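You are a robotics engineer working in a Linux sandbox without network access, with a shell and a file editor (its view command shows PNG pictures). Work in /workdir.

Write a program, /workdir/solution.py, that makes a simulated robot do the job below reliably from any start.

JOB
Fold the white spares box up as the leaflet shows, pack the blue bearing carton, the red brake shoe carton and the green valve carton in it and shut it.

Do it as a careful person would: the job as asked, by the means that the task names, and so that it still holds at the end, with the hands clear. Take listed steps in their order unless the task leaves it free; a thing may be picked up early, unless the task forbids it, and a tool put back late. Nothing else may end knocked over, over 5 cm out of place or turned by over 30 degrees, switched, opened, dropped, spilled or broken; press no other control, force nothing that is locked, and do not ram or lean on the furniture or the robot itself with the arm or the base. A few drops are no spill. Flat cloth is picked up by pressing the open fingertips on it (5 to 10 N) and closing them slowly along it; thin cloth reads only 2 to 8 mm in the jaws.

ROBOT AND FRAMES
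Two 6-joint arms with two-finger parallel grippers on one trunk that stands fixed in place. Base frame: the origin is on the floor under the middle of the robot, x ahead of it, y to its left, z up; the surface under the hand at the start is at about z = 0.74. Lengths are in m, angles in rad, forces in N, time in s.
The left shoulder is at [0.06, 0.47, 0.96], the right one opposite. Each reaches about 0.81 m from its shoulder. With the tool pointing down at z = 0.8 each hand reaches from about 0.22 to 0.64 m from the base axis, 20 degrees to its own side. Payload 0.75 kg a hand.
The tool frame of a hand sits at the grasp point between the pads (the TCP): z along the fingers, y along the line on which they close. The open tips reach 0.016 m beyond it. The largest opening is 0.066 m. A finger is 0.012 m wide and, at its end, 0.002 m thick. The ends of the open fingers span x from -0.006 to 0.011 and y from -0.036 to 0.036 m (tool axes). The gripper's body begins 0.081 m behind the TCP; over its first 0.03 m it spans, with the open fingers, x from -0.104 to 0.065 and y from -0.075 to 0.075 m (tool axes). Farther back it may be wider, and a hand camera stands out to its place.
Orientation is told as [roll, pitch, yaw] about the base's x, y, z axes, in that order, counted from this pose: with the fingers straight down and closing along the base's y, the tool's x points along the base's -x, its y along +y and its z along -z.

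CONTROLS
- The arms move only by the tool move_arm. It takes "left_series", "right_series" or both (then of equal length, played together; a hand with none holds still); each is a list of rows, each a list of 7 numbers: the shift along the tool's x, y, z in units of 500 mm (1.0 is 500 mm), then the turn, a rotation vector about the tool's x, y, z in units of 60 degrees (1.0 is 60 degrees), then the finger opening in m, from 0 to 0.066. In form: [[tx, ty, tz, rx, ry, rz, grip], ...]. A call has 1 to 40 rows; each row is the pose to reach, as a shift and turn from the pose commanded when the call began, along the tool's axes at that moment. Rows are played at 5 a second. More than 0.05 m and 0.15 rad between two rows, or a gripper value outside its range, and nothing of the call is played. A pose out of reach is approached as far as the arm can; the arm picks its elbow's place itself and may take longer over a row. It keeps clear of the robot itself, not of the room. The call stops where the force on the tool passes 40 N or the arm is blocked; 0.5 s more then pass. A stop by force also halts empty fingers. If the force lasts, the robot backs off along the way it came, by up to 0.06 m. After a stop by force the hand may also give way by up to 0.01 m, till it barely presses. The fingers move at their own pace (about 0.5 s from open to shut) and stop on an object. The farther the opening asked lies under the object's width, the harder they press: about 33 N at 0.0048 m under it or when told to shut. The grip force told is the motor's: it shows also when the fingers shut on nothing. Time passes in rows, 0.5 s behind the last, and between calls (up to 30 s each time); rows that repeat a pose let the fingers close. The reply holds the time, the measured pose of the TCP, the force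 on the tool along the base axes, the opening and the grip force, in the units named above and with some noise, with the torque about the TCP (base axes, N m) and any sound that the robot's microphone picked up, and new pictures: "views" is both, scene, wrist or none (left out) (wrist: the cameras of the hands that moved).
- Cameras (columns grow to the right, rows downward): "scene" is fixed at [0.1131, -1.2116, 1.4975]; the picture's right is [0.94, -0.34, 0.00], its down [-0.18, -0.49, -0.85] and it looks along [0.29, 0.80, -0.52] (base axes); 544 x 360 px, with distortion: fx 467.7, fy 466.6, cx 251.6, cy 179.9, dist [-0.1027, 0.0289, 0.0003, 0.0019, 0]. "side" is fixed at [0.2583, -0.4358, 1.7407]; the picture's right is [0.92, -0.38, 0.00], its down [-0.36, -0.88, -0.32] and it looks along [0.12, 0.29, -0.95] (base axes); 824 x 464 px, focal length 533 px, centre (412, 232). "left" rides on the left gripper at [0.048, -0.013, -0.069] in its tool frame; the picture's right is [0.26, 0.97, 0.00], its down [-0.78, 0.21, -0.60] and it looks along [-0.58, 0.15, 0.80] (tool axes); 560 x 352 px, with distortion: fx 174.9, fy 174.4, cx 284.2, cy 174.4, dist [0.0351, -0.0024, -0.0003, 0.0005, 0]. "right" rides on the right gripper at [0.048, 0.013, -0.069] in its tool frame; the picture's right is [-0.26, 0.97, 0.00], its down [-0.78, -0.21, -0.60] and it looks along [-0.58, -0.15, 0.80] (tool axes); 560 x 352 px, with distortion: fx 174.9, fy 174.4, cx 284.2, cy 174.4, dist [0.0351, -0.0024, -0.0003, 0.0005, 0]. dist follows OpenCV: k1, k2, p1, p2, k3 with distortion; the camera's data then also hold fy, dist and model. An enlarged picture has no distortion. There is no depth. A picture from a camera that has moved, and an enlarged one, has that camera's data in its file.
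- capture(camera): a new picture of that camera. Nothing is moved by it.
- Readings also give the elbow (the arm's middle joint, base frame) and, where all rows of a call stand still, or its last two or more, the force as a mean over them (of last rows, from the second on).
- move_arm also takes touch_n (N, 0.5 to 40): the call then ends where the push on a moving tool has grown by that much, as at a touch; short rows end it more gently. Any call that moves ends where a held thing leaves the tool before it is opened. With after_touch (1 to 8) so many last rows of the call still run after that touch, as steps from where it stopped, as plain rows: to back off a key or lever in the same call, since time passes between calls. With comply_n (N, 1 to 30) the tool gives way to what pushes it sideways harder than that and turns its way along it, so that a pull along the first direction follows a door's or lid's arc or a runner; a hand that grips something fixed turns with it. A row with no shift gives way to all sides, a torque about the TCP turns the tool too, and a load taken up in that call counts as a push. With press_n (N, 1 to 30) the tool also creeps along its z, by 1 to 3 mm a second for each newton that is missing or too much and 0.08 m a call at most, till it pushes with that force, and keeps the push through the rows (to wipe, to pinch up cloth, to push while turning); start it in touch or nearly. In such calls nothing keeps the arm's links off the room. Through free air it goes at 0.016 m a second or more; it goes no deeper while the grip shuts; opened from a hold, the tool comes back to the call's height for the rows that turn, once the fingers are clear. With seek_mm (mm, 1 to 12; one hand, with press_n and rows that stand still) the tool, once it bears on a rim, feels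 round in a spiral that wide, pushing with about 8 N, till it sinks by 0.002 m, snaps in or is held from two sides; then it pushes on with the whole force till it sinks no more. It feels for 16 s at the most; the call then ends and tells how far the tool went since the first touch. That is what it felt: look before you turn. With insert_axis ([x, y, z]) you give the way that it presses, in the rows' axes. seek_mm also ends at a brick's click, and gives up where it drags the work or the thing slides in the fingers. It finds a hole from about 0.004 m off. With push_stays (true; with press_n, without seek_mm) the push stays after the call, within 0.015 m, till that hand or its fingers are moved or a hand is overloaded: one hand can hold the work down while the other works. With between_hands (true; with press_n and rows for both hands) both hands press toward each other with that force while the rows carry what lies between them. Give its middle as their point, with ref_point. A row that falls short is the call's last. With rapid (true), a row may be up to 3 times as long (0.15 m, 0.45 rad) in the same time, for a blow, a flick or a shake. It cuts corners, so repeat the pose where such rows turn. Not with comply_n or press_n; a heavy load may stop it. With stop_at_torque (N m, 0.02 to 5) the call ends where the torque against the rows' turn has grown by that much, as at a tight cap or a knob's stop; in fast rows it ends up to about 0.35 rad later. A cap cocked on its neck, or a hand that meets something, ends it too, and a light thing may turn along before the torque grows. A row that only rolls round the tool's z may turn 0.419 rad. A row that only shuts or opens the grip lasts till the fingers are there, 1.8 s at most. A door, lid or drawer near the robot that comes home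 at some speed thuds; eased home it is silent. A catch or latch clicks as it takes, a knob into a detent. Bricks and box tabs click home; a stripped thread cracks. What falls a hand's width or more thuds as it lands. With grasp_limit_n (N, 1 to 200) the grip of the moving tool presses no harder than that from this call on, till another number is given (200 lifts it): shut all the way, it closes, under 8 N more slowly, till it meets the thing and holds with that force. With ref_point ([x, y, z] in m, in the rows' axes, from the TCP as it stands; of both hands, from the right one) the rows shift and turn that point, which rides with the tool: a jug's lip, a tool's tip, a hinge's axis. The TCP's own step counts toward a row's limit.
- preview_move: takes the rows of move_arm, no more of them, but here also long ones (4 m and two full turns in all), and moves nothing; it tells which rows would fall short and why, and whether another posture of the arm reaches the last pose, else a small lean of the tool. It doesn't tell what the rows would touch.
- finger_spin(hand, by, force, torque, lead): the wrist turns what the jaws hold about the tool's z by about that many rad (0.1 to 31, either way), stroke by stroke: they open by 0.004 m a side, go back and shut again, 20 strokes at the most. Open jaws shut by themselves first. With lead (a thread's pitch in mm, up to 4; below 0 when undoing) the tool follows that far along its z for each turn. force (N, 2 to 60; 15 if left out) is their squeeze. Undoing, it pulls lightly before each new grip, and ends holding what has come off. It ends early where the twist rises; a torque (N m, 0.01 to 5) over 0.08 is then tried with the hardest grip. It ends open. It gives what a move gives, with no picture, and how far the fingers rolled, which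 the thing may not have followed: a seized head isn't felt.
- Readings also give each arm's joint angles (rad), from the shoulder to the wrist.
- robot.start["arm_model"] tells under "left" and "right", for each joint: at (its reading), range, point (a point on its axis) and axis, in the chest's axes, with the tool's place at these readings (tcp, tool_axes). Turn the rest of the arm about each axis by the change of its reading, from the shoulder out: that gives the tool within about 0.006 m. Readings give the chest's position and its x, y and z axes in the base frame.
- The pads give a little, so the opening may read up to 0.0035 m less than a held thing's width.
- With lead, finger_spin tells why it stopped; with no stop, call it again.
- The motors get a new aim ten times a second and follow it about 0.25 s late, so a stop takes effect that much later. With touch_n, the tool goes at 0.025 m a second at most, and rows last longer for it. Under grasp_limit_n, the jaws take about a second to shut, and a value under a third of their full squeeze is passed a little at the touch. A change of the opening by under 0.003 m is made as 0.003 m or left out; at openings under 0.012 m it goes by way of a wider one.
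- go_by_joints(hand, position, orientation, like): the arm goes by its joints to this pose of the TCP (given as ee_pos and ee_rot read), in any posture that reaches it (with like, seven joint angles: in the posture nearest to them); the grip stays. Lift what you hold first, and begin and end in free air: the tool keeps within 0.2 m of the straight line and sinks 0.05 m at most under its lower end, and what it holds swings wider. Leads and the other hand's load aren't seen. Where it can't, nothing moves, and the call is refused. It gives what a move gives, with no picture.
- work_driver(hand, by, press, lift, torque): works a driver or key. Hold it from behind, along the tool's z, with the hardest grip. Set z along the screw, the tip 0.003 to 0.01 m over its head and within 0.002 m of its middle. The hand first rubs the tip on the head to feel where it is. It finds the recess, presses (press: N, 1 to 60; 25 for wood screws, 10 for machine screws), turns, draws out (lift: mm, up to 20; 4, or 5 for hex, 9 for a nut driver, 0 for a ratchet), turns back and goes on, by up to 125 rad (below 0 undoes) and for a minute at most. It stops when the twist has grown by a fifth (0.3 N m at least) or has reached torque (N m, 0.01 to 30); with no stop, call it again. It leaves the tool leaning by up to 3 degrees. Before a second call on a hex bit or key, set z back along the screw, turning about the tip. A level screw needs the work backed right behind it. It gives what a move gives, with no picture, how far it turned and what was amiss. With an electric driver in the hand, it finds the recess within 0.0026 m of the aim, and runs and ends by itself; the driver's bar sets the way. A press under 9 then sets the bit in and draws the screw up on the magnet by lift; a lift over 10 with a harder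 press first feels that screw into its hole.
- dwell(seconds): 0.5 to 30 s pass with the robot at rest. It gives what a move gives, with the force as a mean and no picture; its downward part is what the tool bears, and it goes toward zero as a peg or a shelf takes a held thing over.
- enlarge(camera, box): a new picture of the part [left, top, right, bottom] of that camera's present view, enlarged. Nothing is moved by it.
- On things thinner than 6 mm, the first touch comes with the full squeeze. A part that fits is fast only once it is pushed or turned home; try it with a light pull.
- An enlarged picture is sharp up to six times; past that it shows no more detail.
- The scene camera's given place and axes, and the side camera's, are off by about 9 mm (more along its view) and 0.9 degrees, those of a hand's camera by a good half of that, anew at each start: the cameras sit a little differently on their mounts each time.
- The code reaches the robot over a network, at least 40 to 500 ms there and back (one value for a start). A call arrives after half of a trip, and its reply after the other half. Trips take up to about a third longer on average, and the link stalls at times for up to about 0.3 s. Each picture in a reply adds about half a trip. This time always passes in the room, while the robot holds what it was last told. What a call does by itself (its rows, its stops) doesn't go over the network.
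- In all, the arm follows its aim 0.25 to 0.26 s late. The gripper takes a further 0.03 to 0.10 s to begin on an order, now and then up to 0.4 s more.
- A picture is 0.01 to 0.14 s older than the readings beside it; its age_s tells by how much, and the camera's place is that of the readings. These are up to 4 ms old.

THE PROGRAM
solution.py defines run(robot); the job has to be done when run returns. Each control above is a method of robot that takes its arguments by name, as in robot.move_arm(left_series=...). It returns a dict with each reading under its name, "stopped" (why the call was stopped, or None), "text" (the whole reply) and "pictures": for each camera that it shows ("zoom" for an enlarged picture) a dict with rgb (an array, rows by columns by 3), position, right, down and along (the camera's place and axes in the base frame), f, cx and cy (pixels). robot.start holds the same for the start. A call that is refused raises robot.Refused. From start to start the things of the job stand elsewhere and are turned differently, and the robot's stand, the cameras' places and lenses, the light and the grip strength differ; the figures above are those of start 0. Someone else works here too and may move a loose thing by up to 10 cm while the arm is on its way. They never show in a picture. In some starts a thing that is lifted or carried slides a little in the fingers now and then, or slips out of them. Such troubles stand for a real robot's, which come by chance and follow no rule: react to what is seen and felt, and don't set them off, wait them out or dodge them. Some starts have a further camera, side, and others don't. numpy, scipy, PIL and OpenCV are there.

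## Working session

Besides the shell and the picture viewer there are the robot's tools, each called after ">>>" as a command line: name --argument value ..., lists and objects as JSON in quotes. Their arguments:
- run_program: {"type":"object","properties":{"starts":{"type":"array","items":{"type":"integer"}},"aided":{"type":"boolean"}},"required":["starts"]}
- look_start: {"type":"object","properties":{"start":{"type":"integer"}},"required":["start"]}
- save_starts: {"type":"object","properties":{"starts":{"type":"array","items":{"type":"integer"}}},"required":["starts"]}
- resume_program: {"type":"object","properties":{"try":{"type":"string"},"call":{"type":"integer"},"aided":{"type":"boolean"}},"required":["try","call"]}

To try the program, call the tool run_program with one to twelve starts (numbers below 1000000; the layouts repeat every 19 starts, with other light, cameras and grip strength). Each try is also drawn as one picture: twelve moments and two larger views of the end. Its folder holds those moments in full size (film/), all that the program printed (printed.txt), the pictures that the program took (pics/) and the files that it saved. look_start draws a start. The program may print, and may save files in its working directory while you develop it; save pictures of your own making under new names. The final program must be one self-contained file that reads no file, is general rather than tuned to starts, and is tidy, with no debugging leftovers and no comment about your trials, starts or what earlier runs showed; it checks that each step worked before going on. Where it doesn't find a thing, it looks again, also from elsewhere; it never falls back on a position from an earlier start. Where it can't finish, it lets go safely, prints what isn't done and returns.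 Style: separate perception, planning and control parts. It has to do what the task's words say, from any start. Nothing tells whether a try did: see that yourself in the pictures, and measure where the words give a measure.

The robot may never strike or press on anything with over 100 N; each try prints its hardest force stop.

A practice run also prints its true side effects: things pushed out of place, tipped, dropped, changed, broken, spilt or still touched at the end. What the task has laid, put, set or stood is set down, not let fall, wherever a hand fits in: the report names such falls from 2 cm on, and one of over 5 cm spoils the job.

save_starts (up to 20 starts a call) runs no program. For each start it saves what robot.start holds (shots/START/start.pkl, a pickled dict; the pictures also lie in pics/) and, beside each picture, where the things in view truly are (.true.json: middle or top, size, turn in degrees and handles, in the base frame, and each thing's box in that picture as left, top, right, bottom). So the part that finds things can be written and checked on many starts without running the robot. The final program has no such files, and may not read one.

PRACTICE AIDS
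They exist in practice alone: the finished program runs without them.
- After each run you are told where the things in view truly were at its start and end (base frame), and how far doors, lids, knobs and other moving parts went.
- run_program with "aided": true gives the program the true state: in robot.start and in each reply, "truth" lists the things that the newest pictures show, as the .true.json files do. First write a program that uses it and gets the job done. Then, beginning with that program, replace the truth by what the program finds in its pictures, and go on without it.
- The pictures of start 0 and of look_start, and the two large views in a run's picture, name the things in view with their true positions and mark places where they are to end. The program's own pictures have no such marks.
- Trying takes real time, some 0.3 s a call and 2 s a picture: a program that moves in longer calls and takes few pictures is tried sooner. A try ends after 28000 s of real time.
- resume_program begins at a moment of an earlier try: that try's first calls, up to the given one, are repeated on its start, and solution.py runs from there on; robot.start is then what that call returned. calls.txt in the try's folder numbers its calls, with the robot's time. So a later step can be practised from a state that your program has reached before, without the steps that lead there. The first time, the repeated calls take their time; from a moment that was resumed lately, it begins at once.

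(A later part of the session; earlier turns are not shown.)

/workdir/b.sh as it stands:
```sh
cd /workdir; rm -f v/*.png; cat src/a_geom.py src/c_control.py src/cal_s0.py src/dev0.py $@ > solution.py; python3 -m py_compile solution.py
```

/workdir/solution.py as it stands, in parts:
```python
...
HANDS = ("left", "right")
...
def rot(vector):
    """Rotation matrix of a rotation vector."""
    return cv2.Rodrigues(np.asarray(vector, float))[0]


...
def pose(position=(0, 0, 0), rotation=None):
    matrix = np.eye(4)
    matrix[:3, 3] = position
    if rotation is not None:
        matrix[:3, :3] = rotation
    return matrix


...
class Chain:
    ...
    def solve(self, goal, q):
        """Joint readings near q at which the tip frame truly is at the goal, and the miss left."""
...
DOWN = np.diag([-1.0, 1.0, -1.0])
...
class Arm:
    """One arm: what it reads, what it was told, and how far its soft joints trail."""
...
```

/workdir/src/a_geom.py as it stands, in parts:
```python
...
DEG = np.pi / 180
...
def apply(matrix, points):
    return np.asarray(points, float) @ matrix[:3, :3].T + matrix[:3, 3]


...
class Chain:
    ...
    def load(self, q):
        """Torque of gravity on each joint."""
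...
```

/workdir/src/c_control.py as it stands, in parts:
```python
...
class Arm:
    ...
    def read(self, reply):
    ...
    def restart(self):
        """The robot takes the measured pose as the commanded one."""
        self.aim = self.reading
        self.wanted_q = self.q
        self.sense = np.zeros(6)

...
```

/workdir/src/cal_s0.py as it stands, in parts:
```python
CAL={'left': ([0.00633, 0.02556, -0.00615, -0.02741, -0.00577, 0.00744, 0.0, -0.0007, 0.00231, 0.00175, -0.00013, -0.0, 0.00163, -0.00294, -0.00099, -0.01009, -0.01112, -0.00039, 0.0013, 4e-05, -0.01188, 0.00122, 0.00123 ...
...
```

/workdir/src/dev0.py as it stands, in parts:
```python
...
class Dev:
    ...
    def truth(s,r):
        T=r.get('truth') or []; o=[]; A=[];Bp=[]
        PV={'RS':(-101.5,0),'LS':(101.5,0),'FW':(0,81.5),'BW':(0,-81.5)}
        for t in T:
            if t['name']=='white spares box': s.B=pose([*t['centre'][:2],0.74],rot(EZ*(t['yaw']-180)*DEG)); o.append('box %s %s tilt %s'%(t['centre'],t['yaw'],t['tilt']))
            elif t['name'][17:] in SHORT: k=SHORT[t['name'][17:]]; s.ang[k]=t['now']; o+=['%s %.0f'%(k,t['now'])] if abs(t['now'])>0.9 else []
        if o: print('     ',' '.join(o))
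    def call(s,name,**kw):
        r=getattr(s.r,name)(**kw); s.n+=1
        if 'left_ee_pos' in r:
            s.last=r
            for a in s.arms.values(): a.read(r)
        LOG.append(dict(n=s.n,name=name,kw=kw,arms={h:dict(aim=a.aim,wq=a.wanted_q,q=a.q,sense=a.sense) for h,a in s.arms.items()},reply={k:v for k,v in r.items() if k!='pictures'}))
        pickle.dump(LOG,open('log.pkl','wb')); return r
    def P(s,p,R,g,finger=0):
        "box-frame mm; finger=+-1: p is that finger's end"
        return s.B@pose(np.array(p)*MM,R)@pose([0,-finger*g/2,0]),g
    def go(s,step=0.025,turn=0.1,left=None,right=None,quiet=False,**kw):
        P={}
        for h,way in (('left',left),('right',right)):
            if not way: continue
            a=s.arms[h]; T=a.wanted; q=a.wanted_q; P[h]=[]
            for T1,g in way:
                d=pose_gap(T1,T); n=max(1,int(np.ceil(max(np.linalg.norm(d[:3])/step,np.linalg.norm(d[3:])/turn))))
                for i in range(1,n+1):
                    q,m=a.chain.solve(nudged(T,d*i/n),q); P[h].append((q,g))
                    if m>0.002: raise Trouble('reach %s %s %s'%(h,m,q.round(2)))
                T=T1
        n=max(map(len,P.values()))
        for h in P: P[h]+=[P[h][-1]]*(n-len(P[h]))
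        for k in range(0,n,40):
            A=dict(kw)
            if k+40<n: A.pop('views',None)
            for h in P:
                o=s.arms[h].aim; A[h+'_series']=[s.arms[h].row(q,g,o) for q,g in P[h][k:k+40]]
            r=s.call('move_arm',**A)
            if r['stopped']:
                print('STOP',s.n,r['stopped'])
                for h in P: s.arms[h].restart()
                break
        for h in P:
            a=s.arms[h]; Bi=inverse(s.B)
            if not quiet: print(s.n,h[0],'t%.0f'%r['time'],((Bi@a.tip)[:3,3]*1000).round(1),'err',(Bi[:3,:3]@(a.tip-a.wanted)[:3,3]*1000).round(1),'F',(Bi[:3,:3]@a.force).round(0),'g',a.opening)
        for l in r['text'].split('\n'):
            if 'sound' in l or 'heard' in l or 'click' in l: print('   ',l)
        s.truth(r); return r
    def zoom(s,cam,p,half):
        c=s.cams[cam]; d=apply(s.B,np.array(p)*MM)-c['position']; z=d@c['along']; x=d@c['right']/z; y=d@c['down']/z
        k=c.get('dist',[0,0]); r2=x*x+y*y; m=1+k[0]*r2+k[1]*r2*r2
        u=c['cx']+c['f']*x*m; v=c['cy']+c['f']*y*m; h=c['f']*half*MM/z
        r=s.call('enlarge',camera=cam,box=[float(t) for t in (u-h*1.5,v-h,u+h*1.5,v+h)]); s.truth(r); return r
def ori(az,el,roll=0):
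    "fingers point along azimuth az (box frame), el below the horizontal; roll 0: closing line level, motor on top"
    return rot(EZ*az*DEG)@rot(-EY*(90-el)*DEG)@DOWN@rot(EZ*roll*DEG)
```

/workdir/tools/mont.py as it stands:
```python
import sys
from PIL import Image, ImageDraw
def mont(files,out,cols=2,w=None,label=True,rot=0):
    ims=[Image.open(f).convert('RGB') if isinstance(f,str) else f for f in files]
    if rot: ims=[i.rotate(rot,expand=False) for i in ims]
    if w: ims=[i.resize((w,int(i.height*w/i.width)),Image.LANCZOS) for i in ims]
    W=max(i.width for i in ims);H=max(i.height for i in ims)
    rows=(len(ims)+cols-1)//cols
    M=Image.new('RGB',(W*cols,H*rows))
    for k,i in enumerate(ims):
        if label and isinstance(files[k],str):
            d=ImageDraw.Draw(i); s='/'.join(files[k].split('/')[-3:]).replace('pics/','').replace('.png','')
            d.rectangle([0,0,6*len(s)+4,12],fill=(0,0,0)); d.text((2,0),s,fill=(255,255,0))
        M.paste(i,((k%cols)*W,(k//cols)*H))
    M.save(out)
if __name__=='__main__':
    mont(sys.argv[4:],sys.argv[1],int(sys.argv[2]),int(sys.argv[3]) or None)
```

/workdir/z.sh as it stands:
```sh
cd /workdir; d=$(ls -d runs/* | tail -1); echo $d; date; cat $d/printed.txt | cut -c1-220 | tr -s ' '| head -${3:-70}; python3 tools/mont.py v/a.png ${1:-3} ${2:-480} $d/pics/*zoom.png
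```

>>> run_program --starts '[0]' --aided true

```text
start 0: the program ran to its end; ended at 41 s after 24 calls; force stops 0; side effects: spares is still touched; picture: runs/008_start0/film.png
truly, at the start (base frame, m): white spares box middle [0.474, -0.168, 0.741], turned 163.0 degrees; blue bearing carton middle [0.361, 0.139, 0.749], turned 21.0 degrees; white spares box inside top [0.473, -0.17, 0.743], turned 163.0 degrees; red brake shoe carton middle [0.565, 0.133, 0.749], turned 143.0 degrees; green valve carton middle [0.342, 0.055, 0.749], turned 156.0 degrees; grey hip guide middle [0.385, 0.272, 0.781], turned -90.0 degrees; white spares box right back ear middle [0.32, -0.233, 0.741], turned to 0.0 degrees (shut 90.0, open 0.0); white spares box right side middle [0.352, -0.13, 0.741], turned to 0.0 degrees (shut 90.0, open 0.0); white spares box back wall middle [0.442, -0.272, 0.741], turned to -0.0 degrees (shut 90.0, open 0.0); white spares box right lid wing middle [0.298, -0.338, 0.741], turned to 0.0 degrees (shut 90.0, open 0.0); white spares box right front ear middle [0.383, -0.028, 0.741], turned to -0.0 degrees (shut 90.0, open 0.0); white spares box lid middle [0.412, -0.37, 0.741], turned to 0.0 degrees (shut 90.0, open 0.0); green foam cell middle [0.36, 0.345, 0.768], turned -88.0 degrees; white spares box front wall middle [0.506, -0.065, 0.741], turned to -0.0 degrees (shut 90.0, open 0.0); grey hip guide middle [0.53, 0.272, 0.781], turned -90.0 degrees; yellow foam cell middle [0.443, 0.345, 0.762], turned -88.0 degrees
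truly, at the end (base frame, m): white spares box middle [0.478, -0.175, 0.741], turned 162.0 degrees; blue bearing carton middle [0.361, 0.139, 0.749], turned 21.0 degrees; white spares box inside top [0.478, -0.176, 0.743], turned 162.0 degrees; red brake shoe carton middle [0.565, 0.133, 0.749], turned 143.0 degrees; green valve carton middle [0.342, 0.055, 0.749], turned 156.0 degrees; white spares box front wall middle [0.511, -0.071, 0.741], turned to 0.0 degrees (shut 90.0, open 0.0); white spares box wall top middle [0.52, -0.043, 0.742], turned to -0.0 degrees (shut 90.0, open 0.0); white spares box right front ear middle [0.389, -0.034, 0.742], turned to 0.0 degrees (shut 90.0, open 0.0); white spares box right side middle [0.356, -0.136, 0.742], turned to 0.0 degrees (shut 90.0, open 0.0); white spares box inner wall middle [0.529, -0.015, 0.742], turned to -0.0 degrees (shut 90.0, open 0.0); white spares box right back ear middle [0.324, -0.239, 0.742], turned to 0.0 degrees (shut 90.0, open 0.0); white spares box back wall middle [0.446, -0.278, 0.741], turned to 0.0 degrees (shut 90.0, open 0.0); white spares box left front ear middle [0.633, -0.111, 0.742], turned to 0.0 degrees (shut 90.0, open 0.0); white spares box left side middle [0.6, -0.213, 0.742], turned to 0.0 degrees (shut 90.0, open 0.0); white spares box right lid wing middle [0.302, -0.344, 0.741], turned to 0.0 degrees (shut 90.0, open 0.0); white spares box left back ear middle [0.568, -0.316, 0.742], turned to 0.0 degrees (shut 90.0, open 0.0)
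truly, parts that move: white spares box right back ear turns from 90 (shut) to 0 (open) degrees: 0 at the start, 0 to 0 on the way, 0 at the end; white spares box right side turns from 90 (shut) to 0 (open) degrees: 0 at the start, 0 to 0 on the way, 0 at the end; white spares box back wall turns from 90 (shut) to 0 (open) degrees: -0 at the start, -0 to -0 on the way, 0 at the end; white spares box right lid wing turns from 90 (shut) to 0 (open) degrees: 0 at the start, 0 to 0 on the way, 0 at the end; white spares box right front ear turns from 90 (shut) to 0 (open) degrees: -0 at the start, -0 to -0 on the way, 0 at the end; white spares box lid turns from 90 (shut) to 0 (open) degrees: 0 at the start, 0 to 0 on the way, -0 at the end; white spares box front wall turns from 90 (shut) to 0 (open) degrees: -0 at the start, -0 to -0 on the way, 0 at the end; white spares box inner wall turns from 90 (shut) to 0 (open) degrees: -0 at the start, -0 to -0 on the way, -0 at the end
163.0 tilt 0
1 l t5 [-49.8 150.9 199.6] err [ 0.2  0.8 -0.3] F [-11.   6.  -0.] g 0.0
1 r t5 [-154.9  -37.3   88.1] err [ 0.2 -1.3 53.4] F [-1.  2.  4.] g 0.0501
      box [0.474, -0.168, 0.741] 163.0 tilt 0
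2 r t6 [-154.9  -37.6   87.7] err [ 0.3 -1.6 63. ] F [-0.  1.  5.] g 0.0501
      box [0.474, -0.168, 0.741] 163.0 tilt 0
3 r t8 [-152.3  -37.8   85. ] err [-2.2 -1.8 65.3] F [-1. -1.  4.] g 0.0501
      box [0.474, -0.168, 0.741] 163.0 tilt 0
      box [0.474, -0.168, 0.741] 163.0 tilt 0
5 r t11 [-132.9  -39.9   83.6] err [-2.7 -3.9 63.9] F [-2.  2.  1.] g 0.0501
      box [0.474, -0.168, 0.741] 163.0 tilt 0
      box [0.474, -0.168, 0.741] 163.0 tilt 0
7 r t13 [-146.4  -41.3   83.9] err [-1.3 -5.3 64.2] F [ 1. -1.  1.] g 0.0501
      box [0.474, -0.168, 0.741] 163.0 tilt 0
8 l t16 [-41.5  58.1  14.4] err [-1.5 -1.9 -0.6] F [-14.  11.   5.] g 0.0
      box [0.474, -0.168, 0.741] 163.0 tilt 0
9 l t18 [-34.9  53.5   4.8] err [ 5.2 -6.5 14.8] F [-13.  10.  13.] g 0.0
      box [0.477, -0.173, 0.741] 163.0 tilt 0
10 r t21 [-141.5  -42.2   84.8] err [-3.4 -6.3 65.1] F [-0.  8. -6.] g 0.0501
      box [0.478, -0.174, 0.741] 163.0 tilt 0
11 r t22 [-137.8  -42.6   84.7] err [-2.6 -6.6 65. ] F [-1.  9. -6.] g 0.0501
      box [0.478, -0.174, 0.741] 163.0 tilt 0
12 r t24 [-135.5  -43.2   84.6] err [-3.4 -7.2 64.9] F [-1.  6. -6.] g 0.0501
      box [0.478, -0.174, 0.741] 163.0 tilt 0
13 r t25 [-132.4  -41.    86.2] err [-3.2 -5.  66.5] F [-1.  4. -3.] g 0.0501
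      box [0.478, -0.174, 0.741] 162.0 tilt 0
14 r t27 [-128.8  -42.7   83.5] err [-2.7 -6.7 63.8] F [-0. -8.  3.] g 0.0501
      box [0.478, -0.174, 0.741] 162.0 tilt 0
      box [0.478, -0.174, 0.741] 162.0 tilt 0
16 r t30 [-131.4  -43.3   88.7] err [-1.3 -7.2 64. ] F [-1.  7. -8.] g 0.0501
      box [0.478, -0.174, 0.741] 162.0 tilt 0
      box [0.478, -0.174, 0.741] 162.0 tilt 0
18 r t32 [-131.9  -43.4   94.3] err [-1.8 -7.4 64.6] F [ 0.  7. -7.] g 0.0501
      box [0.478, -0.174, 0.741] 162.0 tilt 0
      box [0.478, -0.174, 0.741] 162.0 tilt 0
20 r t34 [-130.8  -44.   102.8] err [-2.6 -8.  63.1] F [ 0.  6. -7.] g 0.0501
      box [0.478, -0.175, 0.741] 162.0 tilt 0
      box [0.478, -0.175, 0.741] 162.0 tilt 0
22 r t37 [-123.2  -45.5  111.6] err [-3.1 -9.4 61.9] F [-0.  3. -6.] g 0.0501
      box [0.478, -0.175, 0.741] 162.0 tilt 0
      box [0.478, -0.175, 0.741] 162.0 tilt 0
24 r t41 [-167.1  -40.   117.3] err [-2.  -3.9 67.6] F [ 1. -4.  2.] g 0.0501
      box [0.478, -0.175, 0.741] 162.0 tilt 0
```

```bash
cd /workdir; sh z.sh 4 400 20
```

```text
runs/008_start0
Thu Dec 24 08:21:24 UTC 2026
 box [0.474, -0.168, 0.741] 163.0 tilt 0
1 l t5 [-49.8 150.9 199.6] err [ 0.2 0.8 -0.3] F [-11. 6. -0.] g 0.0
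1 r t5 [-154.9 -37.3 88.1] err [ 0.2 -1.3 53.4] F [-1. 2. 4.] g 0.0501
 box [0.474, -0.168, 0.741] 163.0 tilt 0
2 r t6 [-154.9 -37.6 87.7] err [ 0.3 -1.6 63. ] F [-0. 1. 5.] g 0.0501
 box [0.474, -0.168, 0.741] 163.0 tilt 0
3 r t8 [-152.3 -37.8 85. ] err [-2.2 -1.8 65.3] F [-1. -1. 4.] g 0.0501
 box [0.474, -0.168, 0.741] 163.0 tilt 0
 box [0.474, -0.168, 0.741] 163.0 tilt 0
5 r t11 [-132.9 -39.9 83.6] err [-2.7 -3.9 63.9] F [-2. 2. 1.] g 0.0501
 box [0.474, -0.168, 0.741] 163.0 tilt 0
 box [0.474, -0.168, 0.741] 163.0 tilt 0
7 r t13 [-146.4 -41.3 83.9] err [-1.3 -5.3 64.2] F [ 1. -1. 1.] g 0.0501
 box [0.474, -0.168, 0.741] 163.0 tilt 0
8 l t16 [-41.5 58.1 14.4] err [-1.5 -1.9 -0.6] F [-14. 11. 5.] g 0.0
 box [0.474, -0.168, 0.741] 163.0 tilt 0
9 l t18 [-34.9 53.5 4.8] err [ 5.2 -6.5 14.8] F [-13. 10. 13.] g 0.0
 box [0.477, -0.173, 0.741] 163.0 tilt 0
10 r t21 [-141.5 -42.2 84.8] err [-3.4 -6.3 65.1] F [-0. 8. -6.] g 0.0501
 box [0.478, -0.174, 0.741] 163.0 tilt 0
```

View /workdir/v/a.png

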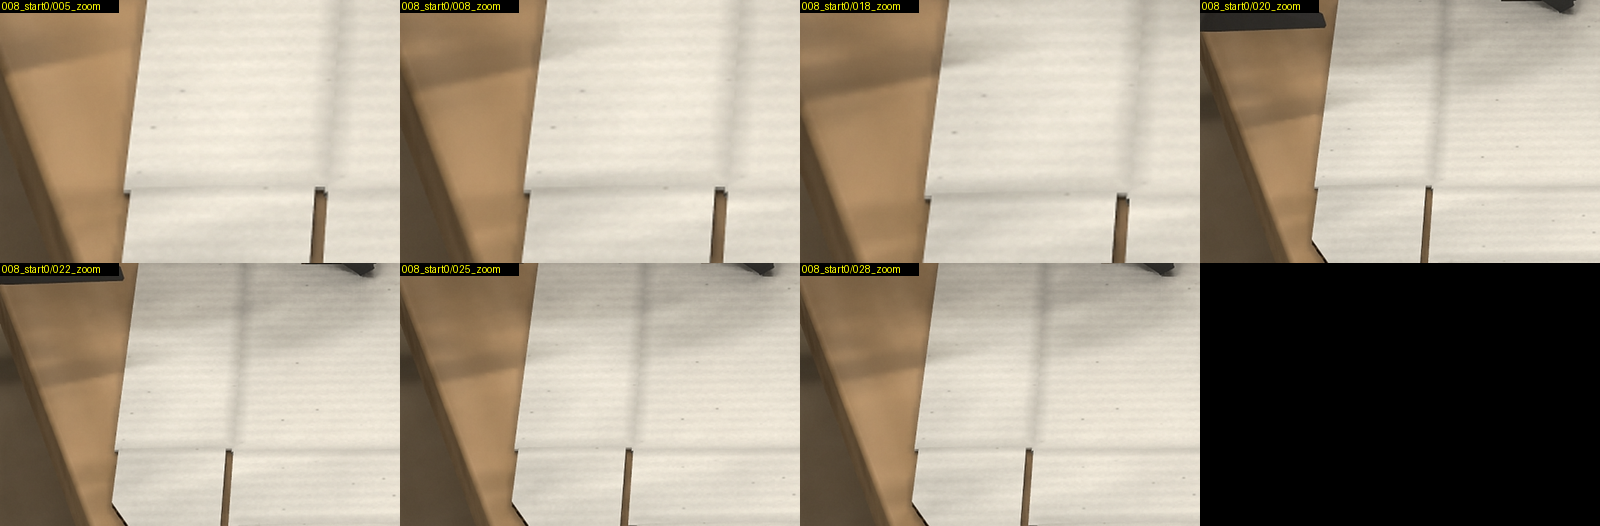

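```bash
cd /workdir; python3 - <<'E'
import pickle
L=pickle.load(open('runs/008_start0/log.pkl','rb'))
for e in L[:2]: print([l for l in e['reply']['text'].split('\n') if not l.startswith(('left','chest'))]); print([k for k in e['reply'] if not k.startswith(('left_','right_'))], e['arms']['right']['wq'])
E
```

```text
['time: 5.2', 'right_ee_pos: [0.2937, -0.1649, 0.8331]', 'right_ee_rot: [-0.867, 0.016, 1.498]', 'right_wrist_force: [-0.2, 2.5, 3.7]', 'right_torque: [-0.12, -0.12, -0.24]', 'right_opening: 0.0501', 'right_grasp_force: 0.1', 'right_joint angles: [1.319, 0.386, 0.0, 2.19, -1.26, 0.911, 0.817]', 'right_elbow: [0.1019, -0.3071, 1.2159]', "right hand out of reach, approached as far as the arm can: row 21 (row 21: the arm would meet the robot's body; short by 0.01 m and 0.0 rad)", "right joints allow a turn about the tool's z of: [0.0, 0.0]"]
['stopped', 'text', 'time', 'right hand out of reach, approached as far as the arm can', "left joints allow a turn about the tool's z of", "right joints allow a turn about the tool's z of", 'chest position', 'chest axes', 'truth'] [ 1.31525371  0.55237853  2.17296405 -1.3731149   0.87257242  0.99858173]
['time: 6.5', 'right_ee_pos: [0.2937, -0.1652, 0.8326]', 'right_ee_rot: [-0.867, 0.018, 1.498]', 'right_wrist_force: [-0.2, 1.0, 4.6]', 'right_torque: [-0.18, -0.13, -0.16]', 'right_opening: 0.0501', 'right_grasp_force: 0.0', 'right_joint angles: [1.319, 0.387, 0.0, 2.192, -1.262, 0.911, 0.817]', 'right_elbow: [0.102, -0.3071, 1.215]', "right hand out of reach, approached as far as the arm can: row 2 (row 2: the arm would meet the robot's body; short by 0.005 m and 0.0 rad)", "right joints allow a turn about the tool's z of: [0.0, 0.0]"]
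['stopped', 'text', 'time', 'right hand out of reach, approached as far as the arm can', "right joints allow a turn about the tool's z of", 'chest position', 'chest axes', 'truth'] [ 1.31528213  0.58530553  2.16660917 -1.39415663  0.86934492  1.03227527]
```

View /workdir/runs/008_start0/film/11_41s.png

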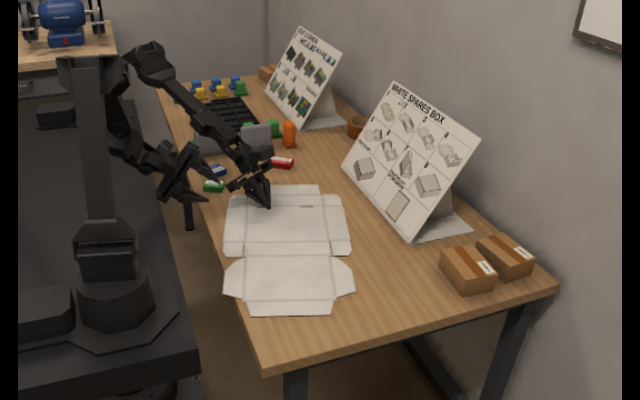

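```bash
cd /workdir; python3 - <<'E'
s=open('src/dev0.py').read()
s=s.replace("""            if r['stopped']:
""","""            for h in P:
                for key in r:
                    if key.startswith(h+' hand out'): print('SHORT',s.n,h,r[key]); s.arms[h].restart()
            if r['stopped']:
""")
s=s.replace("s.truth(r); return r\ndef ori","return r\ndef ori")
s=s.replace("if o: print('     ',' '.join(o))","if o and o!=getattr(s,'lo',0): print('     ',' '.join(o))\n        s.lo=o")
s=s.replace("((Bi@a.tip)[:3,3]*1000).round(1)","(apply(Bi@a.tip,[0,getattr(s,'fing',{}).get(h,0)*a.opening/2,0])*1000).round(1)")
s+='''
import builtins,io
def print(*a,**k):
    with open('out.txt','a') as f: builtins.print(*a,**k,file=f)
'''
open('src/dev0.py','w').write(s)
E
sed -i 's/cat $d\/printed.txt/cat $d\/out.txt/' z.sh
cat > exp/e3.py <<'E'
def run(robot):
    b=Dev(robot,CAL); P=b.P; G=0.05
    R=ori(90,38,-90); f=1 if R[2,1]<0 else -1; b.fing={'right':f}
    L=ori(-40,50,0)
    b.go(right=[P([30,-350,120],R,G,f),P([30,-350,15],R,G,f)],left=[P([-50,150,200],L,0)])
    b.go(right=[P([30,-345,-1],R,G,f)],step=0.003)
    b.go(right=[P([30,-322,-1],R,G,f)],step=0.003)
    b.call('enlarge',camera='right',box=[180,80,380,200])
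    b.go(right=[P([30,-340,-1],R,G,f)],step=0.003)
    b.go(left=[P([-40,60,60],L,0),P([-40,60,15],L,0)])
    b.go(left=[P([-45,65,-10],L,0)],step=0.004)
    for y in (-331,-328,-325):
        b.go(right=[P([30,y,-1],R,G,f)],step=0.002)
    b.call('enlarge',camera='right',box=[180,80,380,200])
    for y,z in ((-326,5),(-325,10),(-322,20),(-314,30)):
        b.go(right=[P([30,y,z],R,G,f)],step=0.002,views='wrist')
        b.call('enlarge',camera='right',box=[180,80,380,200])
    b.go(right=[P([30,-360,30],R,G,f)],step=0.005,views='wrist')
E
sh b.sh exp/e3.py
```

```text
(no output)
```

>>> run_program --starts '[0]' --aided true

```text
start 0: the program crashed; ended at 0 s after 0 calls; force stops 0; side effects: none; picture: runs/009_start0/film.png
truly, at the start (base frame, m): white spares box middle [0.474, -0.168, 0.741], turned 163.0 degrees; blue bearing carton middle [0.361, 0.139, 0.749], turned 21.0 degrees; white spares box inside top [0.473, -0.17, 0.743], turned 163.0 degrees; red brake shoe carton middle [0.565, 0.133, 0.749], turned 143.0 degrees; green valve carton middle [0.342, 0.055, 0.749], turned 156.0 degrees; grey hip guide middle [0.385, 0.272, 0.781], turned -90.0 degrees; white spares box right back ear middle [0.32, -0.233, 0.741], turned to 0.0 degrees (shut 90.0, open 0.0); white spares box right side middle [0.352, -0.13, 0.741], turned to 0.0 degrees (shut 90.0, open 0.0); white spares box back wall middle [0.442, -0.272, 0.741], turned to -0.0 degrees (shut 90.0, open 0.0); white spares box right lid wing middle [0.298, -0.338, 0.741], turned to 0.0 degrees (shut 90.0, open 0.0); white spares box right front ear middle [0.383, -0.028, 0.741], turned to -0.0 degrees (shut 90.0, open 0.0); white spares box lid middle [0.412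, -0.37, 0.741], turned to 0.0 degrees (shut 90.0, open 0.0); green foam cell middle [0.36, 0.345, 0.768], turned -88.0 degrees; white spares box front wall middle [0.506, -0.065, 0.741], turned to -0.0 degrees (shut 90.0, open 0.0); grey hip guide middle [0.53, 0.272, 0.781], turned -90.0 degrees; yellow foam cell middle [0.443, 0.345, 0.762], turned -88.0 degrees
truly, at the end (base frame, m): white spares box middle [0.474, -0.168, 0.741], turned 163.0 degrees; blue bearing carton middle [0.361, 0.139, 0.749], turned 21.0 degrees; white spares box inside top [0.473, -0.17, 0.743], turned 163.0 degrees; red brake shoe carton middle [0.565, 0.133, 0.749], turned 143.0 degrees; green valve carton middle [0.342, 0.055, 0.749], turned 156.0 degrees; grey hip guide middle [0.385, 0.272, 0.781], turned -90.0 degrees; white spares box right back ear middle [0.32, -0.233, 0.741], turned to 0.0 degrees (shut 90.0, open 0.0); white spares box right side middle [0.352, -0.13, 0.741], turned to 0.0 degrees (shut 90.0, open 0.0); white spares box back wall middle [0.442, -0.272, 0.741], turned to -0.0 degrees (shut 90.0, open 0.0); white spares box right lid wing middle [0.298, -0.338, 0.741], turned to 0.0 degrees (shut 90.0, open 0.0); white spares box right front ear middle [0.383, -0.028, 0.741], turned to -0.0 degrees (shut 90.0, open 0.0); white spares box lid middle [0.412, -0.37, 0.741], turned to 0.0 degrees (shut 90.0, open 0.0); green foam cell middle [0.36, 0.345, 0.768], turned -88.0 degrees; white spares box front wall middle [0.506, -0.065, 0.741], turned to -0.0 degrees (shut 90.0, open 0.0); grey hip guide middle [0.53, 0.272, 0.781], turned -90.0 degrees; yellow foam cell middle [0.443, 0.345, 0.762], turned -88.0 degrees
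truly, parts that move: white spares box right back ear turns from 90 (shut) to 0 (open) degrees: 0 at the start, 0 to 0 on the way, 0 at the end; white spares box right side turns from 90 (shut) to 0 (open) degrees: 0 at the start, 0 to 0 on the way, 0 at the end; white spares box back wall turns from 90 (shut) to 0 (open) degrees: -0 at the start, -0 to -0 on the way, -0 at the end; white spares box right lid wing turns from 90 (shut) to 0 (open) degrees: 0 at the start, 0 to 0 on the way, 0 at the end; white spares box right front ear turns from 90 (shut) to 0 (open) degrees: -0 at the start, -0 to -0 on the way, -0 at the end; white spares box lid turns from 90 (shut) to 0 (open) degrees: 0 at the start, 0 to 0 on the way, 0 at the end; white spares box front wall turns from 90 (shut) to 0 (open) degrees: -0 at the start, -0 to -0 on the way, -0 at the end
Traceback (most recent call last):
  File "solution.py", line 294, in run
    b.go(right=[P([30,-350,120],R,G,f),P([30,-350,15],R,G,f)],left=[P([-50,150,200],L,0)])
    ~~~~^^^^^^^^^^^^^^^^^^^^^^^^^^^^^^^^^^^^^^^^^^^^^^^^^^^^^^^^^^^^^^^^^^^^^^^^^^^^^^^^^^
  File "solution.py", line 255, in go
    if m>0.002: raise Trouble('reach %s %s %s'%(h,m,q.round(2)))
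                ^^^^^^^^^^^^^^^^^^^^^^^^^^^^^^^^^^^^^^^^^^^^^^^^
<run_path>.Trouble: reach right 0.009608377932666754 [-0.29 -0.17  2.47  1.21  0.75 -3.05]
```

```bash
cd /workdir; sh z.sh 3 400 40
```

```text
runs/009_start0
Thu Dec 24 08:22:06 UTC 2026
 box [0.474, -0.168, 0.741] 163.0 tilt 0Traceback (most recent call last):
  File "/workdir/tools/mont.py", line 17, in <module>
    mont(sys.argv[4:],sys.argv[1],int(sys.argv[2]),int(sys.argv[3]) or None)
    ~~~~^^^^^^^^^^^^^^^^^^^^^^^^^^^^^^^^^^^^^^^^^^^^^^^^^^^^^^^^^^^^^^^^^^^^
  File "/workdir/tools/mont.py", line 4, in mont
    ims=[Image.open(f).convert('RGB') if isinstance(f,str) else f for f in files]
         ~~~~~~~~~~^^^
    fp = builtins.open(filename, "rb")
FileNotFoundError: [Errno 2] No such file or directory: 'runs/009_start0/pics/*zoom.png'
```

View /workdir/v/a.png

```text
The path /workdir/v/a.png does not exist. Please provide a valid path.
```

```bash
cd /workdir; cat > tools/mock.py <<'E'
"""kinematic dry run: python3 tools/mock.py [start | runs/xxx call]"""
import sys,pickle,json,glob,os,numpy as np,runpy
G=runpy.run_path('/workdir/solution.py'); globals().update({k:G[k] for k in ('Arm','pose','rot','rotvec','DOWN','HANDS','Chain')})
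from scipy.spatial.transform import Rotation as Rot
class Mock:
    class Refused(Exception): pass
    def __init__(s,a):
        if a[0].startswith('runs'):
            d=a[0]; n=int(a[1]); k=d.split('start')[-1].split('_')[0].strip('/')
            st=pickle.load(open('/workdir/shots/%s/start.pkl'%k,'rb')); L=pickle.load(open('/workdir/'+d+'/log.pkl','rb'))
            tot=int(open('/workdir/'+d+'/calls.txt').read().strip().split('\n')[-1].split()[0])
            st.update(L[n-tot-1]['reply'])
        else:
            st=pickle.load(open('/workdir/shots/%s/start.pkl'%a[0],'rb')); st['truth']=json.load(open('/workdir/shots/%s/pics/000_side.true.json'%a[0]))['things']
        s.start=st; s.now=dict(st); s.arms={h:Arm(h,st) for h in HANDS}
        for a in s.arms.values(): a.chain.tip=np.zeros(3)
    def move_arm(s,**kw):
        for h in HANDS:
            if h+'_series' not in kw: continue
            a=s.arms[h]; o=a.aim
            for r in kw[h+'_series']:
                a.aim=o@pose(np.array(r[:3])*.5,rot(np.array(r[3:6])*np.pi/3)); a.q,m=a.chain.solve(a.aim,a.q)
                if m>0.003: print('mock: miss',h,m,a.q)
            s.now[h+'_ee_pos']=a.aim[:3,3].tolist(); s.now[h+'_ee_rot']=Rot.from_matrix(a.aim[:3,:3]@DOWN).as_euler('xyz').tolist()
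            s.now[h+'_joint angles']=np.insert(a.q,2,0).tolist(); s.now[h+'_opening']=r[6]; n=len(kw[h+'_series'])
        s.now['time']+=n*.2+.9; s.now['stopped']=None
        return dict(s.now)
    def __getattr__(s,n): return lambda **k: dict(s.now)
os.makedirs('/tmp/mock',exist_ok=True); m=Mock(sys.argv[1:] or ['0']); os.chdir('/tmp/mock'); open('out.txt','w')
try: G['run'](m); print('mock ok',m.now['time']-m.start['time'])
except Exception:
    import traceback; print(''.join(open('out.txt').readlines()[-3:])); print('\n'.join(l for l in traceback.format_exc().split('\n')[3:] if '^^' not in l))
E
sed -i 's/ori(90,38,-90)/ori(90,38,90)/' exp/e3.py; sh b.sh exp/e3.py; python3 tools/mock.py
```

```text
mock ok 31.2
```

>>> run_program --starts '[0]' --aided true

```text
start 0: the program ran to its end; ended at 36 s after 20 calls; force stops 0; side effects: spares is still touched; picture: runs/010_start0/film.png
truly, at the start (base frame, m): white spares box middle [0.474, -0.168, 0.741], turned 163.0 degrees; blue bearing carton middle [0.361, 0.139, 0.749], turned 21.0 degrees; white spares box inside top [0.473, -0.17, 0.743], turned 163.0 degrees; red brake shoe carton middle [0.565, 0.133, 0.749], turned 143.0 degrees; green valve carton middle [0.342, 0.055, 0.749], turned 156.0 degrees; grey hip guide middle [0.385, 0.272, 0.781], turned -90.0 degrees; white spares box right back ear middle [0.32, -0.233, 0.741], turned to 0.0 degrees (shut 90.0, open 0.0); white spares box right side middle [0.352, -0.13, 0.741], turned to 0.0 degrees (shut 90.0, open 0.0); white spares box back wall middle [0.442, -0.272, 0.741], turned to -0.0 degrees (shut 90.0, open 0.0); white spares box right lid wing middle [0.298, -0.338, 0.741], turned to 0.0 degrees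 (shut 90.0, open 0.0); white spares box right front ear middle [0.383, -0.028, 0.741], turned to -0.0 degrees (shut 90.0, open 0.0); white spares box lid middle [0.412, -0.37, 0.741], turned to 0.0 degrees (shut 90.0, open 0.0); green foam cell middle [0.36, 0.345, 0.768], turned -88.0 degrees; white spares box front wall middle [0.506, -0.065, 0.741], turned to -0.0 degrees (shut 90.0, open 0.0); grey hip guide middle [0.53, 0.272, 0.781], turned -90.0 degrees; yellow foam cell middle [0.443, 0.345, 0.762], turned -88.0 degrees
truly, at the end (base frame, m): white spares box middle [0.48, -0.158, 0.741], turned 163.0 degrees; blue bearing carton middle [0.361, 0.139, 0.749], turned 21.0 degrees; white spares box inside top [0.479, -0.16, 0.743], turned 163.0 degrees; red brake shoe carton middle [0.565, 0.133, 0.749], turned 143.0 degrees; green valve carton middle [0.342, 0.055, 0.749], turned 156.0 degrees; white spares box front wall middle [0.511, -0.055, 0.742], turned to 0.0 degrees (shut 90.0, open 0.0); white spares box lid flap middle [0.389, -0.454, 0.742], turned to 1.1 degrees (shut 90.0, open 0.0); white spares box right front ear middle [0.389, -0.018, 0.742], turned to 0.0 degrees (shut 90.0, open 0.0); white spares box wall top middle [0.52, -0.026, 0.742], turned to -0.0 degrees (shut 90.0, open 0.0); white spares box right side middle [0.357, -0.121, 0.742], turned to 0.0 degrees (shut 90.0, open 0.0); white spares box inner wall middle [0.529, 0.002, 0.742], turned to -0.0 degrees (shut 90.0, open 0.0); white spares box lid middle [0.418, -0.36, 0.742], turned to -0.0 degrees (shut 90.0, open 0.0); white spares box left lid wing middle [0.529, -0.398, 0.742], turned to 0.1 degrees (shut 90.0, open 0.0); white spares box back wall middle [0.448, -0.262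, 0.742], turned to 0.0 degrees (shut 90.0, open 0.0); white spares box left front ear middle [0.633, -0.093, 0.742], turned to 0.0 degrees (shut 90.0, open 0.0); white spares box right back ear middle [0.326, -0.224, 0.742], turned to 0.0 degrees (shut 90.0, open 0.0)
truly, parts that move: white spares box right back ear turns from 90 (shut) to 0 (open) degrees: 0 at the start, 0 to 0 on the way, 0 at the end; white spares box right side turns from 90 (shut) to 0 (open) degrees: 0 at the start, 0 to 0 on the way, 0 at the end; white spares box back wall turns from 90 (shut) to 0 (open) degrees: -0 at the start, -0 to 2.4 on the way, 0 at the end; white spares box right lid wing turns from 90 (shut) to 0 (open) degrees: 0 at the start, 0 to 0 on the way, 0 at the end; white spares box right front ear turns from 90 (shut) to 0 (open) degrees: -0 at the start, -0 to -0 on the way, 0 at the end; white spares box lid turns from 90 (shut) to 0 (open) degrees: 0 at the start, 0 to 5.1 on the way, -0 at the end; white spares box front wall turns from 90 (shut) to 0 (open) degrees: -0 at the start, -0 to -0 on the way, 0 at the end; white spares box lid flap turns from 90 (shut) to 0 (open) degrees: 0 at the start, 0 to 1.1 on the way, 1.1 at the end
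```

```bash
cd /workdir; sh z.sh 3 400 40
```

```text
runs/010_start0
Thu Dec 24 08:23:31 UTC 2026
 box [0.474, -0.168, 0.741] 163.0 tilt 0
1 l t4 [-48.3 151.3 200.3] err [1.6 1.2 0.3] F [-9. 5. -0.] g 0.0
1 r t4 [ 31.3 -346.1 14.3] err [ 1.4 3.5 -0.3] F [-6. 2. 4.] g 0.0501
2 r t6 [ 31.1 -340.3 1.2] err [1.1 4.1 2.3] F [-7. -1. 8.] g 0.0496
3 r t9 [ 31. -320.2 1.3] err [1.3 1.4 2.6] F [ 7. -3. -6.] g 0.0498
 box [0.476, -0.158, 0.741] 163.0 tilt 0
5 r t11 [ 30. -334.3 1.3] err [0. 5.3 2.6] F [-3. 1. -1.] g 0.0501
 box [0.476, -0.156, 0.742] 163.0 tilt 0
6 l t14 [-40.9 59.2 14.3] err [-0.9 -0.8 -0.7] F [-12. 7. 5.] g 0.0
7 l t16 [-40. 58.9 4.8] err [ 5. -6.1 14.7] F [-0. -1. 12.] g 0.0
 box [0.478, -0.159, 0.741] 163.0 tilt 0
8 r t18 [ 33.9 -329.7 1.1] err [4.1 1.1 2.4] F [-1. -2. -0.] g 0.0501
9 r t20 [ 34.6 -329.3 0.8] err [ 5. -1.5 2.1] F [ 8. -6. -5.] g 0.0501
 box [0.479, -0.159, 0.741] 163.0 tilt 0
10 r t21 [ 33.8 -329.5 1. ] err [ 4.1 -4.7 2.2] F [ 1. -7. -1.] g 0.0501
12 r t23 [ 32.8 -329.5 4.6] err [ 3. -3.6 -0.1] F [ 8. -5. -8.] g 0.0504
14 r t26 [ 32.2 -329.5 9.6] err [ 2.5 -4.6 -0.1] F [ 8. -6. -9.] g 0.0504
 box [0.479, -0.159, 0.741] 163.0 tilt 0 LID 1
16 r t28 [ 32.3 -328.7 19.1] err [ 2.6 -6.7 -0.7] F [ 8. -8. -8.] g 0.0504
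 box [0.479, -0.159, 0.741] 163.0 tilt 0 LID 3 BW 2
18 r t32 [ 35.1 -326.5 29.6] err [ 5.7 -12.5 0.1] F [ 8. -11. -7.] g 0.0507
 box [0.48, -0.158, 0.741] 163.0 tilt 0 FL 1 LID 5 BW 2
20 r t35 [ 29.3 -354.3 29.7] err [-0.7 5.3 0. ] F [-6. 4. 4.] g 0.0501
 box [0.48, -0.158, 0.741] 163.0 tilt 0 FL 1
```

View /workdir/v/a.png

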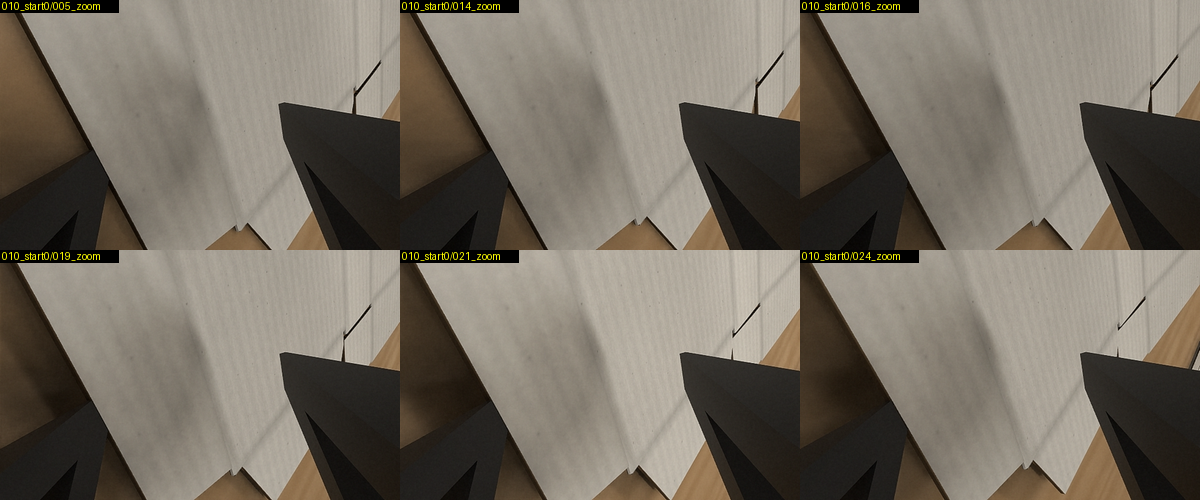

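```bash
cd /workdir; cat > exp/e4.py <<'E'
def run(robot):
    b=Dev(robot,CAL); P=b.P; G=0.04
    R=ori(0,72,90); f=1 if R[2,1]<0 else -1; b.fing={'right':f}
    L=ori(-40,42,0); Y=-55
    def arc(a,r): return [-101.5-r*np.cos(a*DEG),Y,1.3+r*np.sin(a*DEG)]
    b.go(right=[P([-165,Y,120],R,G,f),P([-165,Y,15],R,G,f)])
    b.go(left=[P([-50,150,200],L,0),P([-15,45,60],L,0),P([-15,45,15],L,0)])
    b.go(left=[P([-17,47,-10],L,0)],step=0.004)
    b.go(right=[P([-162,Y,-1],R,G,f),P([-148,Y,-1],R,G,f)],step=0.003)
    for a0 in (0,15,30):
        b.go(right=[P(arc(a0+a,47),R,G,f) for a in (5,10,15)],step=0.003)
    b.zoom('scene',[-120,-40,20],60)
    b.go(right=[P([-175,Y,30],R,G,f)],step=0.005)
    b.truth(b.call('dwell',seconds=5))
    b.zoom('scene',[-120,-40,20],60)
    b.go(right=[P([-170,Y,0],R,G,f),P([-148,Y,0],R,G,f),P([-145,Y,15],R,G,f)],step=0.004)
    b.go(right=[P([-125,Y,30],R,G,f),P([-103,Y,38],R,G,f)],step=0.004)
    b.zoom('scene',[-120,-40,20],60)
    b.go(right=[P([-160,Y,38],R,G,f)],step=0.008)
    for x in (-88,-75,-62):
        b.go(right=[P([x,Y,38 if x<-70 else 28],R,G,f)],step=0.006)
        b.go(right=[P([-103,Y,40],R,G,f),P([-160,Y,40],R,G,f)],step=0.008)
        b.truth(b.call('dwell',seconds=3))
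    b.zoom('scene',[-120,-40,20],60)
    for i in range(3): b.truth(b.call('dwell',seconds=10))
E
sh b.sh exp/e4.py; python3 tools/mock.py
```

```text
      box [0.474, -0.168, 0.741] 163.0 tilt 0

  File "/workdir/solution.py", line 295, in run
    b.go(right=[P([-165,Y,120],R,G,f),P([-165,Y,15],R,G,f)])
  File "/workdir/solution.py", line 255, in go
    if m>0.002: raise Trouble('reach %s %s %s'%(h,m,q.round(2)))
<run_path>.Trouble: reach right 0.00220918735239645 [ 1.    0.18  1.99 -0.32  0.9   3.05]
```

```bash
cd /workdir; sed -i 's/ori(0,72,90)/ori(10,72,75)/' exp/e4.py; sh b.sh exp/e4.py; python3 tools/mock.py; python3 -c "
exec(open('solution.py').read()); print(ori(0,72,90).round(2))"
```

```text
mock ok 56.89999999999999
```

>>> run_program --starts '[0]' --aided true

```text
start 0: the program ran to its end; ended at 111 s after 28 calls; force stops 0; side effects: spares is still touched; picture: runs/011_start0/film.png
truly, at the start (base frame, m): white spares box middle [0.474, -0.168, 0.741], turned 163.0 degrees; blue bearing carton middle [0.361, 0.139, 0.749], turned 21.0 degrees; white spares box inside top [0.473, -0.17, 0.743], turned 163.0 degrees; red brake shoe carton middle [0.565, 0.133, 0.749], turned 143.0 degrees; green valve carton middle [0.342, 0.055, 0.749], turned 156.0 degrees; grey hip guide middle [0.385, 0.272, 0.781], turned -90.0 degrees; white spares box right back ear middle [0.32, -0.233, 0.741], turned to 0.0 degrees (shut 90.0, open 0.0); white spares box right side middle [0.352, -0.13, 0.741], turned to 0.0 degrees (shut 90.0, open 0.0); white spares box back wall middle [0.442, -0.272, 0.741], turned to -0.0 degrees (shut 90.0, open 0.0); white spares box right lid wing middle [0.298, -0.338, 0.741], turned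 to 0.0 degrees (shut 90.0, open 0.0); white spares box right front ear middle [0.383, -0.028, 0.741], turned to -0.0 degrees (shut 90.0, open 0.0); white spares box lid middle [0.412, -0.37, 0.741], turned to 0.0 degrees (shut 90.0, open 0.0); green foam cell middle [0.36, 0.345, 0.768], turned -88.0 degrees; white spares box front wall middle [0.506, -0.065, 0.741], turned to -0.0 degrees (shut 90.0, open 0.0); grey hip guide middle [0.53, 0.272, 0.781], turned -90.0 degrees; yellow foam cell middle [0.443, 0.345, 0.762], turned -88.0 degrees
truly, at the end (base frame, m): white spares box middle [0.474, -0.168, 0.741], turned 163.0 degrees; blue bearing carton middle [0.361, 0.139, 0.749], turned 21.0 degrees; white spares box inside top [0.473, -0.17, 0.743], turned 163.0 degrees; red brake shoe carton middle [0.565, 0.133, 0.749], turned 143.0 degrees; green valve carton middle [0.342, 0.055, 0.749], turned 156.0 degrees; white spares box front wall middle [0.506, -0.065, 0.741], turned to 0.0 degrees (shut 90.0, open 0.0); white spares box right side middle [0.352, -0.13, 0.741], turned to 0.0 degrees (shut 90.0, open 0.0); white spares box right back ear middle [0.32, -0.233, 0.742], turned to 0.0 degrees (shut 90.0, open 0.0); white spares box wall top middle [0.515, -0.036, 0.742], turned to -0.0 degrees (shut 90.0, open 0.0); white spares box inner wall middle [0.523, -0.008, 0.742], turned to -0.0 degrees (shut 90.0, open 0.0); white spares box right front ear middle [0.383, -0.028, 0.742], turned to 0.0 degrees (shut 90.0, open 0.0); white spares box left side middle [0.596, -0.206, 0.741], turned to 0.0 degrees (shut 90.0, open 0.0); white spares box back wall middle [0.442, -0.272, 0.741], turned to 0.0 degrees (shut 90.0, open 0.0); white spares box left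 front ear middle [0.628, -0.103, 0.741], turned to 0.0 degrees (shut 90.0, open 0.0); white spares box right lid wing middle [0.298, -0.338, 0.741], turned to 0.0 degrees (shut 90.0, open 0.0); white spares box left back ear middle [0.565, -0.309, 0.741], turned to 0.0 degrees (shut 90.0, open 0.0)
truly, parts that move: white spares box right back ear turns from 90 (shut) to 0 (open) degrees: 0 at the start, 0 to 0 on the way, 0 at the end; white spares box right side turns from 90 (shut) to 0 (open) degrees: 0 at the start, 0 to 0 on the way, 0 at the end; white spares box back wall turns from 90 (shut) to 0 (open) degrees: -0 at the start, -0 to -0 on the way, 0 at the end; white spares box right lid wing turns from 90 (shut) to 0 (open) degrees: 0 at the start, 0 to 0 on the way, 0 at the end; white spares box right front ear turns from 90 (shut) to 0 (open) degrees: -0 at the start, -0 to -0 on the way, 0 at the end; white spares box lid turns from 90 (shut) to 0 (open) degrees: 0 at the start, 0 to 0 on the way, -0 at the end; white spares box front wall turns from 90 (shut) to 0 (open) degrees: -0 at the start, -0 to -0 on the way, 0 at the end; white spares box wall top turns from 90 (shut) to 0 (open) degrees: -0 at the start, -0 to -0 on the way, -0 at the end
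```

```bash
cd /workdir; sh z.sh 4 360 60
```

```text
runs/011_start0
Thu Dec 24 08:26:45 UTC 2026
 box [0.474, -0.168, 0.741] 163.0 tilt 0
1 r t5 [-164.1 -55.5 16.7] err [ 0.8 -0.4 1.7] F [-0. 1. 3.] g 0.04
2 l t10 [-15.2 45.7 12.1] err [-0.2 0.7 -2.9] F [-14. 9. 5.] g 0.0
3 l t13 [-10.5 41.5 5.6] err [ 6.5 -5.5 15.5] F [-11. 6. 12.] g 0.0
4 r t16 [-152.8 -51.1 1.1] err [-4.8 4.2 2.1] F [-7. -8. 8.] g 0.0403
5 r t18 [-145.3 -53.2 14.8] err [1.6 1.8 1.4] F [ 0. 0. -8.] g 0.04
6 r t20 [-141.4 -53.6 25.6] err [0.9 1.4 0.9] F [-1. -1. -8.] g 0.04
7 r t22 [-133.4 -53.7 36. ] err [1.4 1.2 1.6] F [-1. 0. -8.] g 0.04
9 r t26 [-173.4 -56.9 31.3] err [ 1.5 -1.9 1.4] F [ 3. 9. -6.] g 0.04
12 r t37 [-144.1 -53.9 15.7] err [0.9 1.1 0.7] F [ 1. -0. -7.] g 0.04
13 r t40 [-102.5 -52.9 39.7] err [0.5 2.1 1.7] F [-0. -2. -7.] g 0.04
15 r t44 [-157.9 -55.4 38.4] err [ 2.1 -0.4 0.4] F [ 3. 8. -6.] g 0.04
16 r t47 [-88. -53. 39.6] err [-0. 1.9 1.7] F [-6. -7. 2.] g 0.04
17 r t50 [-158. -55.3 40.9] err [ 1.9 -0.3 1. ] F [ 2. 8. -6.] g 0.04
19 r t58 [-74.6 -52.1 39.5] err [0.4 2.9 1.6] F [-4. -7. 2.] g 0.04
20 r t61 [-157.9 -56.2 40.1] err [ 2. -1.1 0.1] F [ 3. 9. -6.] g 0.04
22 r t70 [-61.5 -53.1 29.3] err [0.5 1.8 1.3] F [-2. -5. 3.] g 0.04
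23 r t73 [-159.2 -56.9 40.7] err [ 0.7 -1.9 0.8] F [ 2. 5. -7.] g 0.04
```

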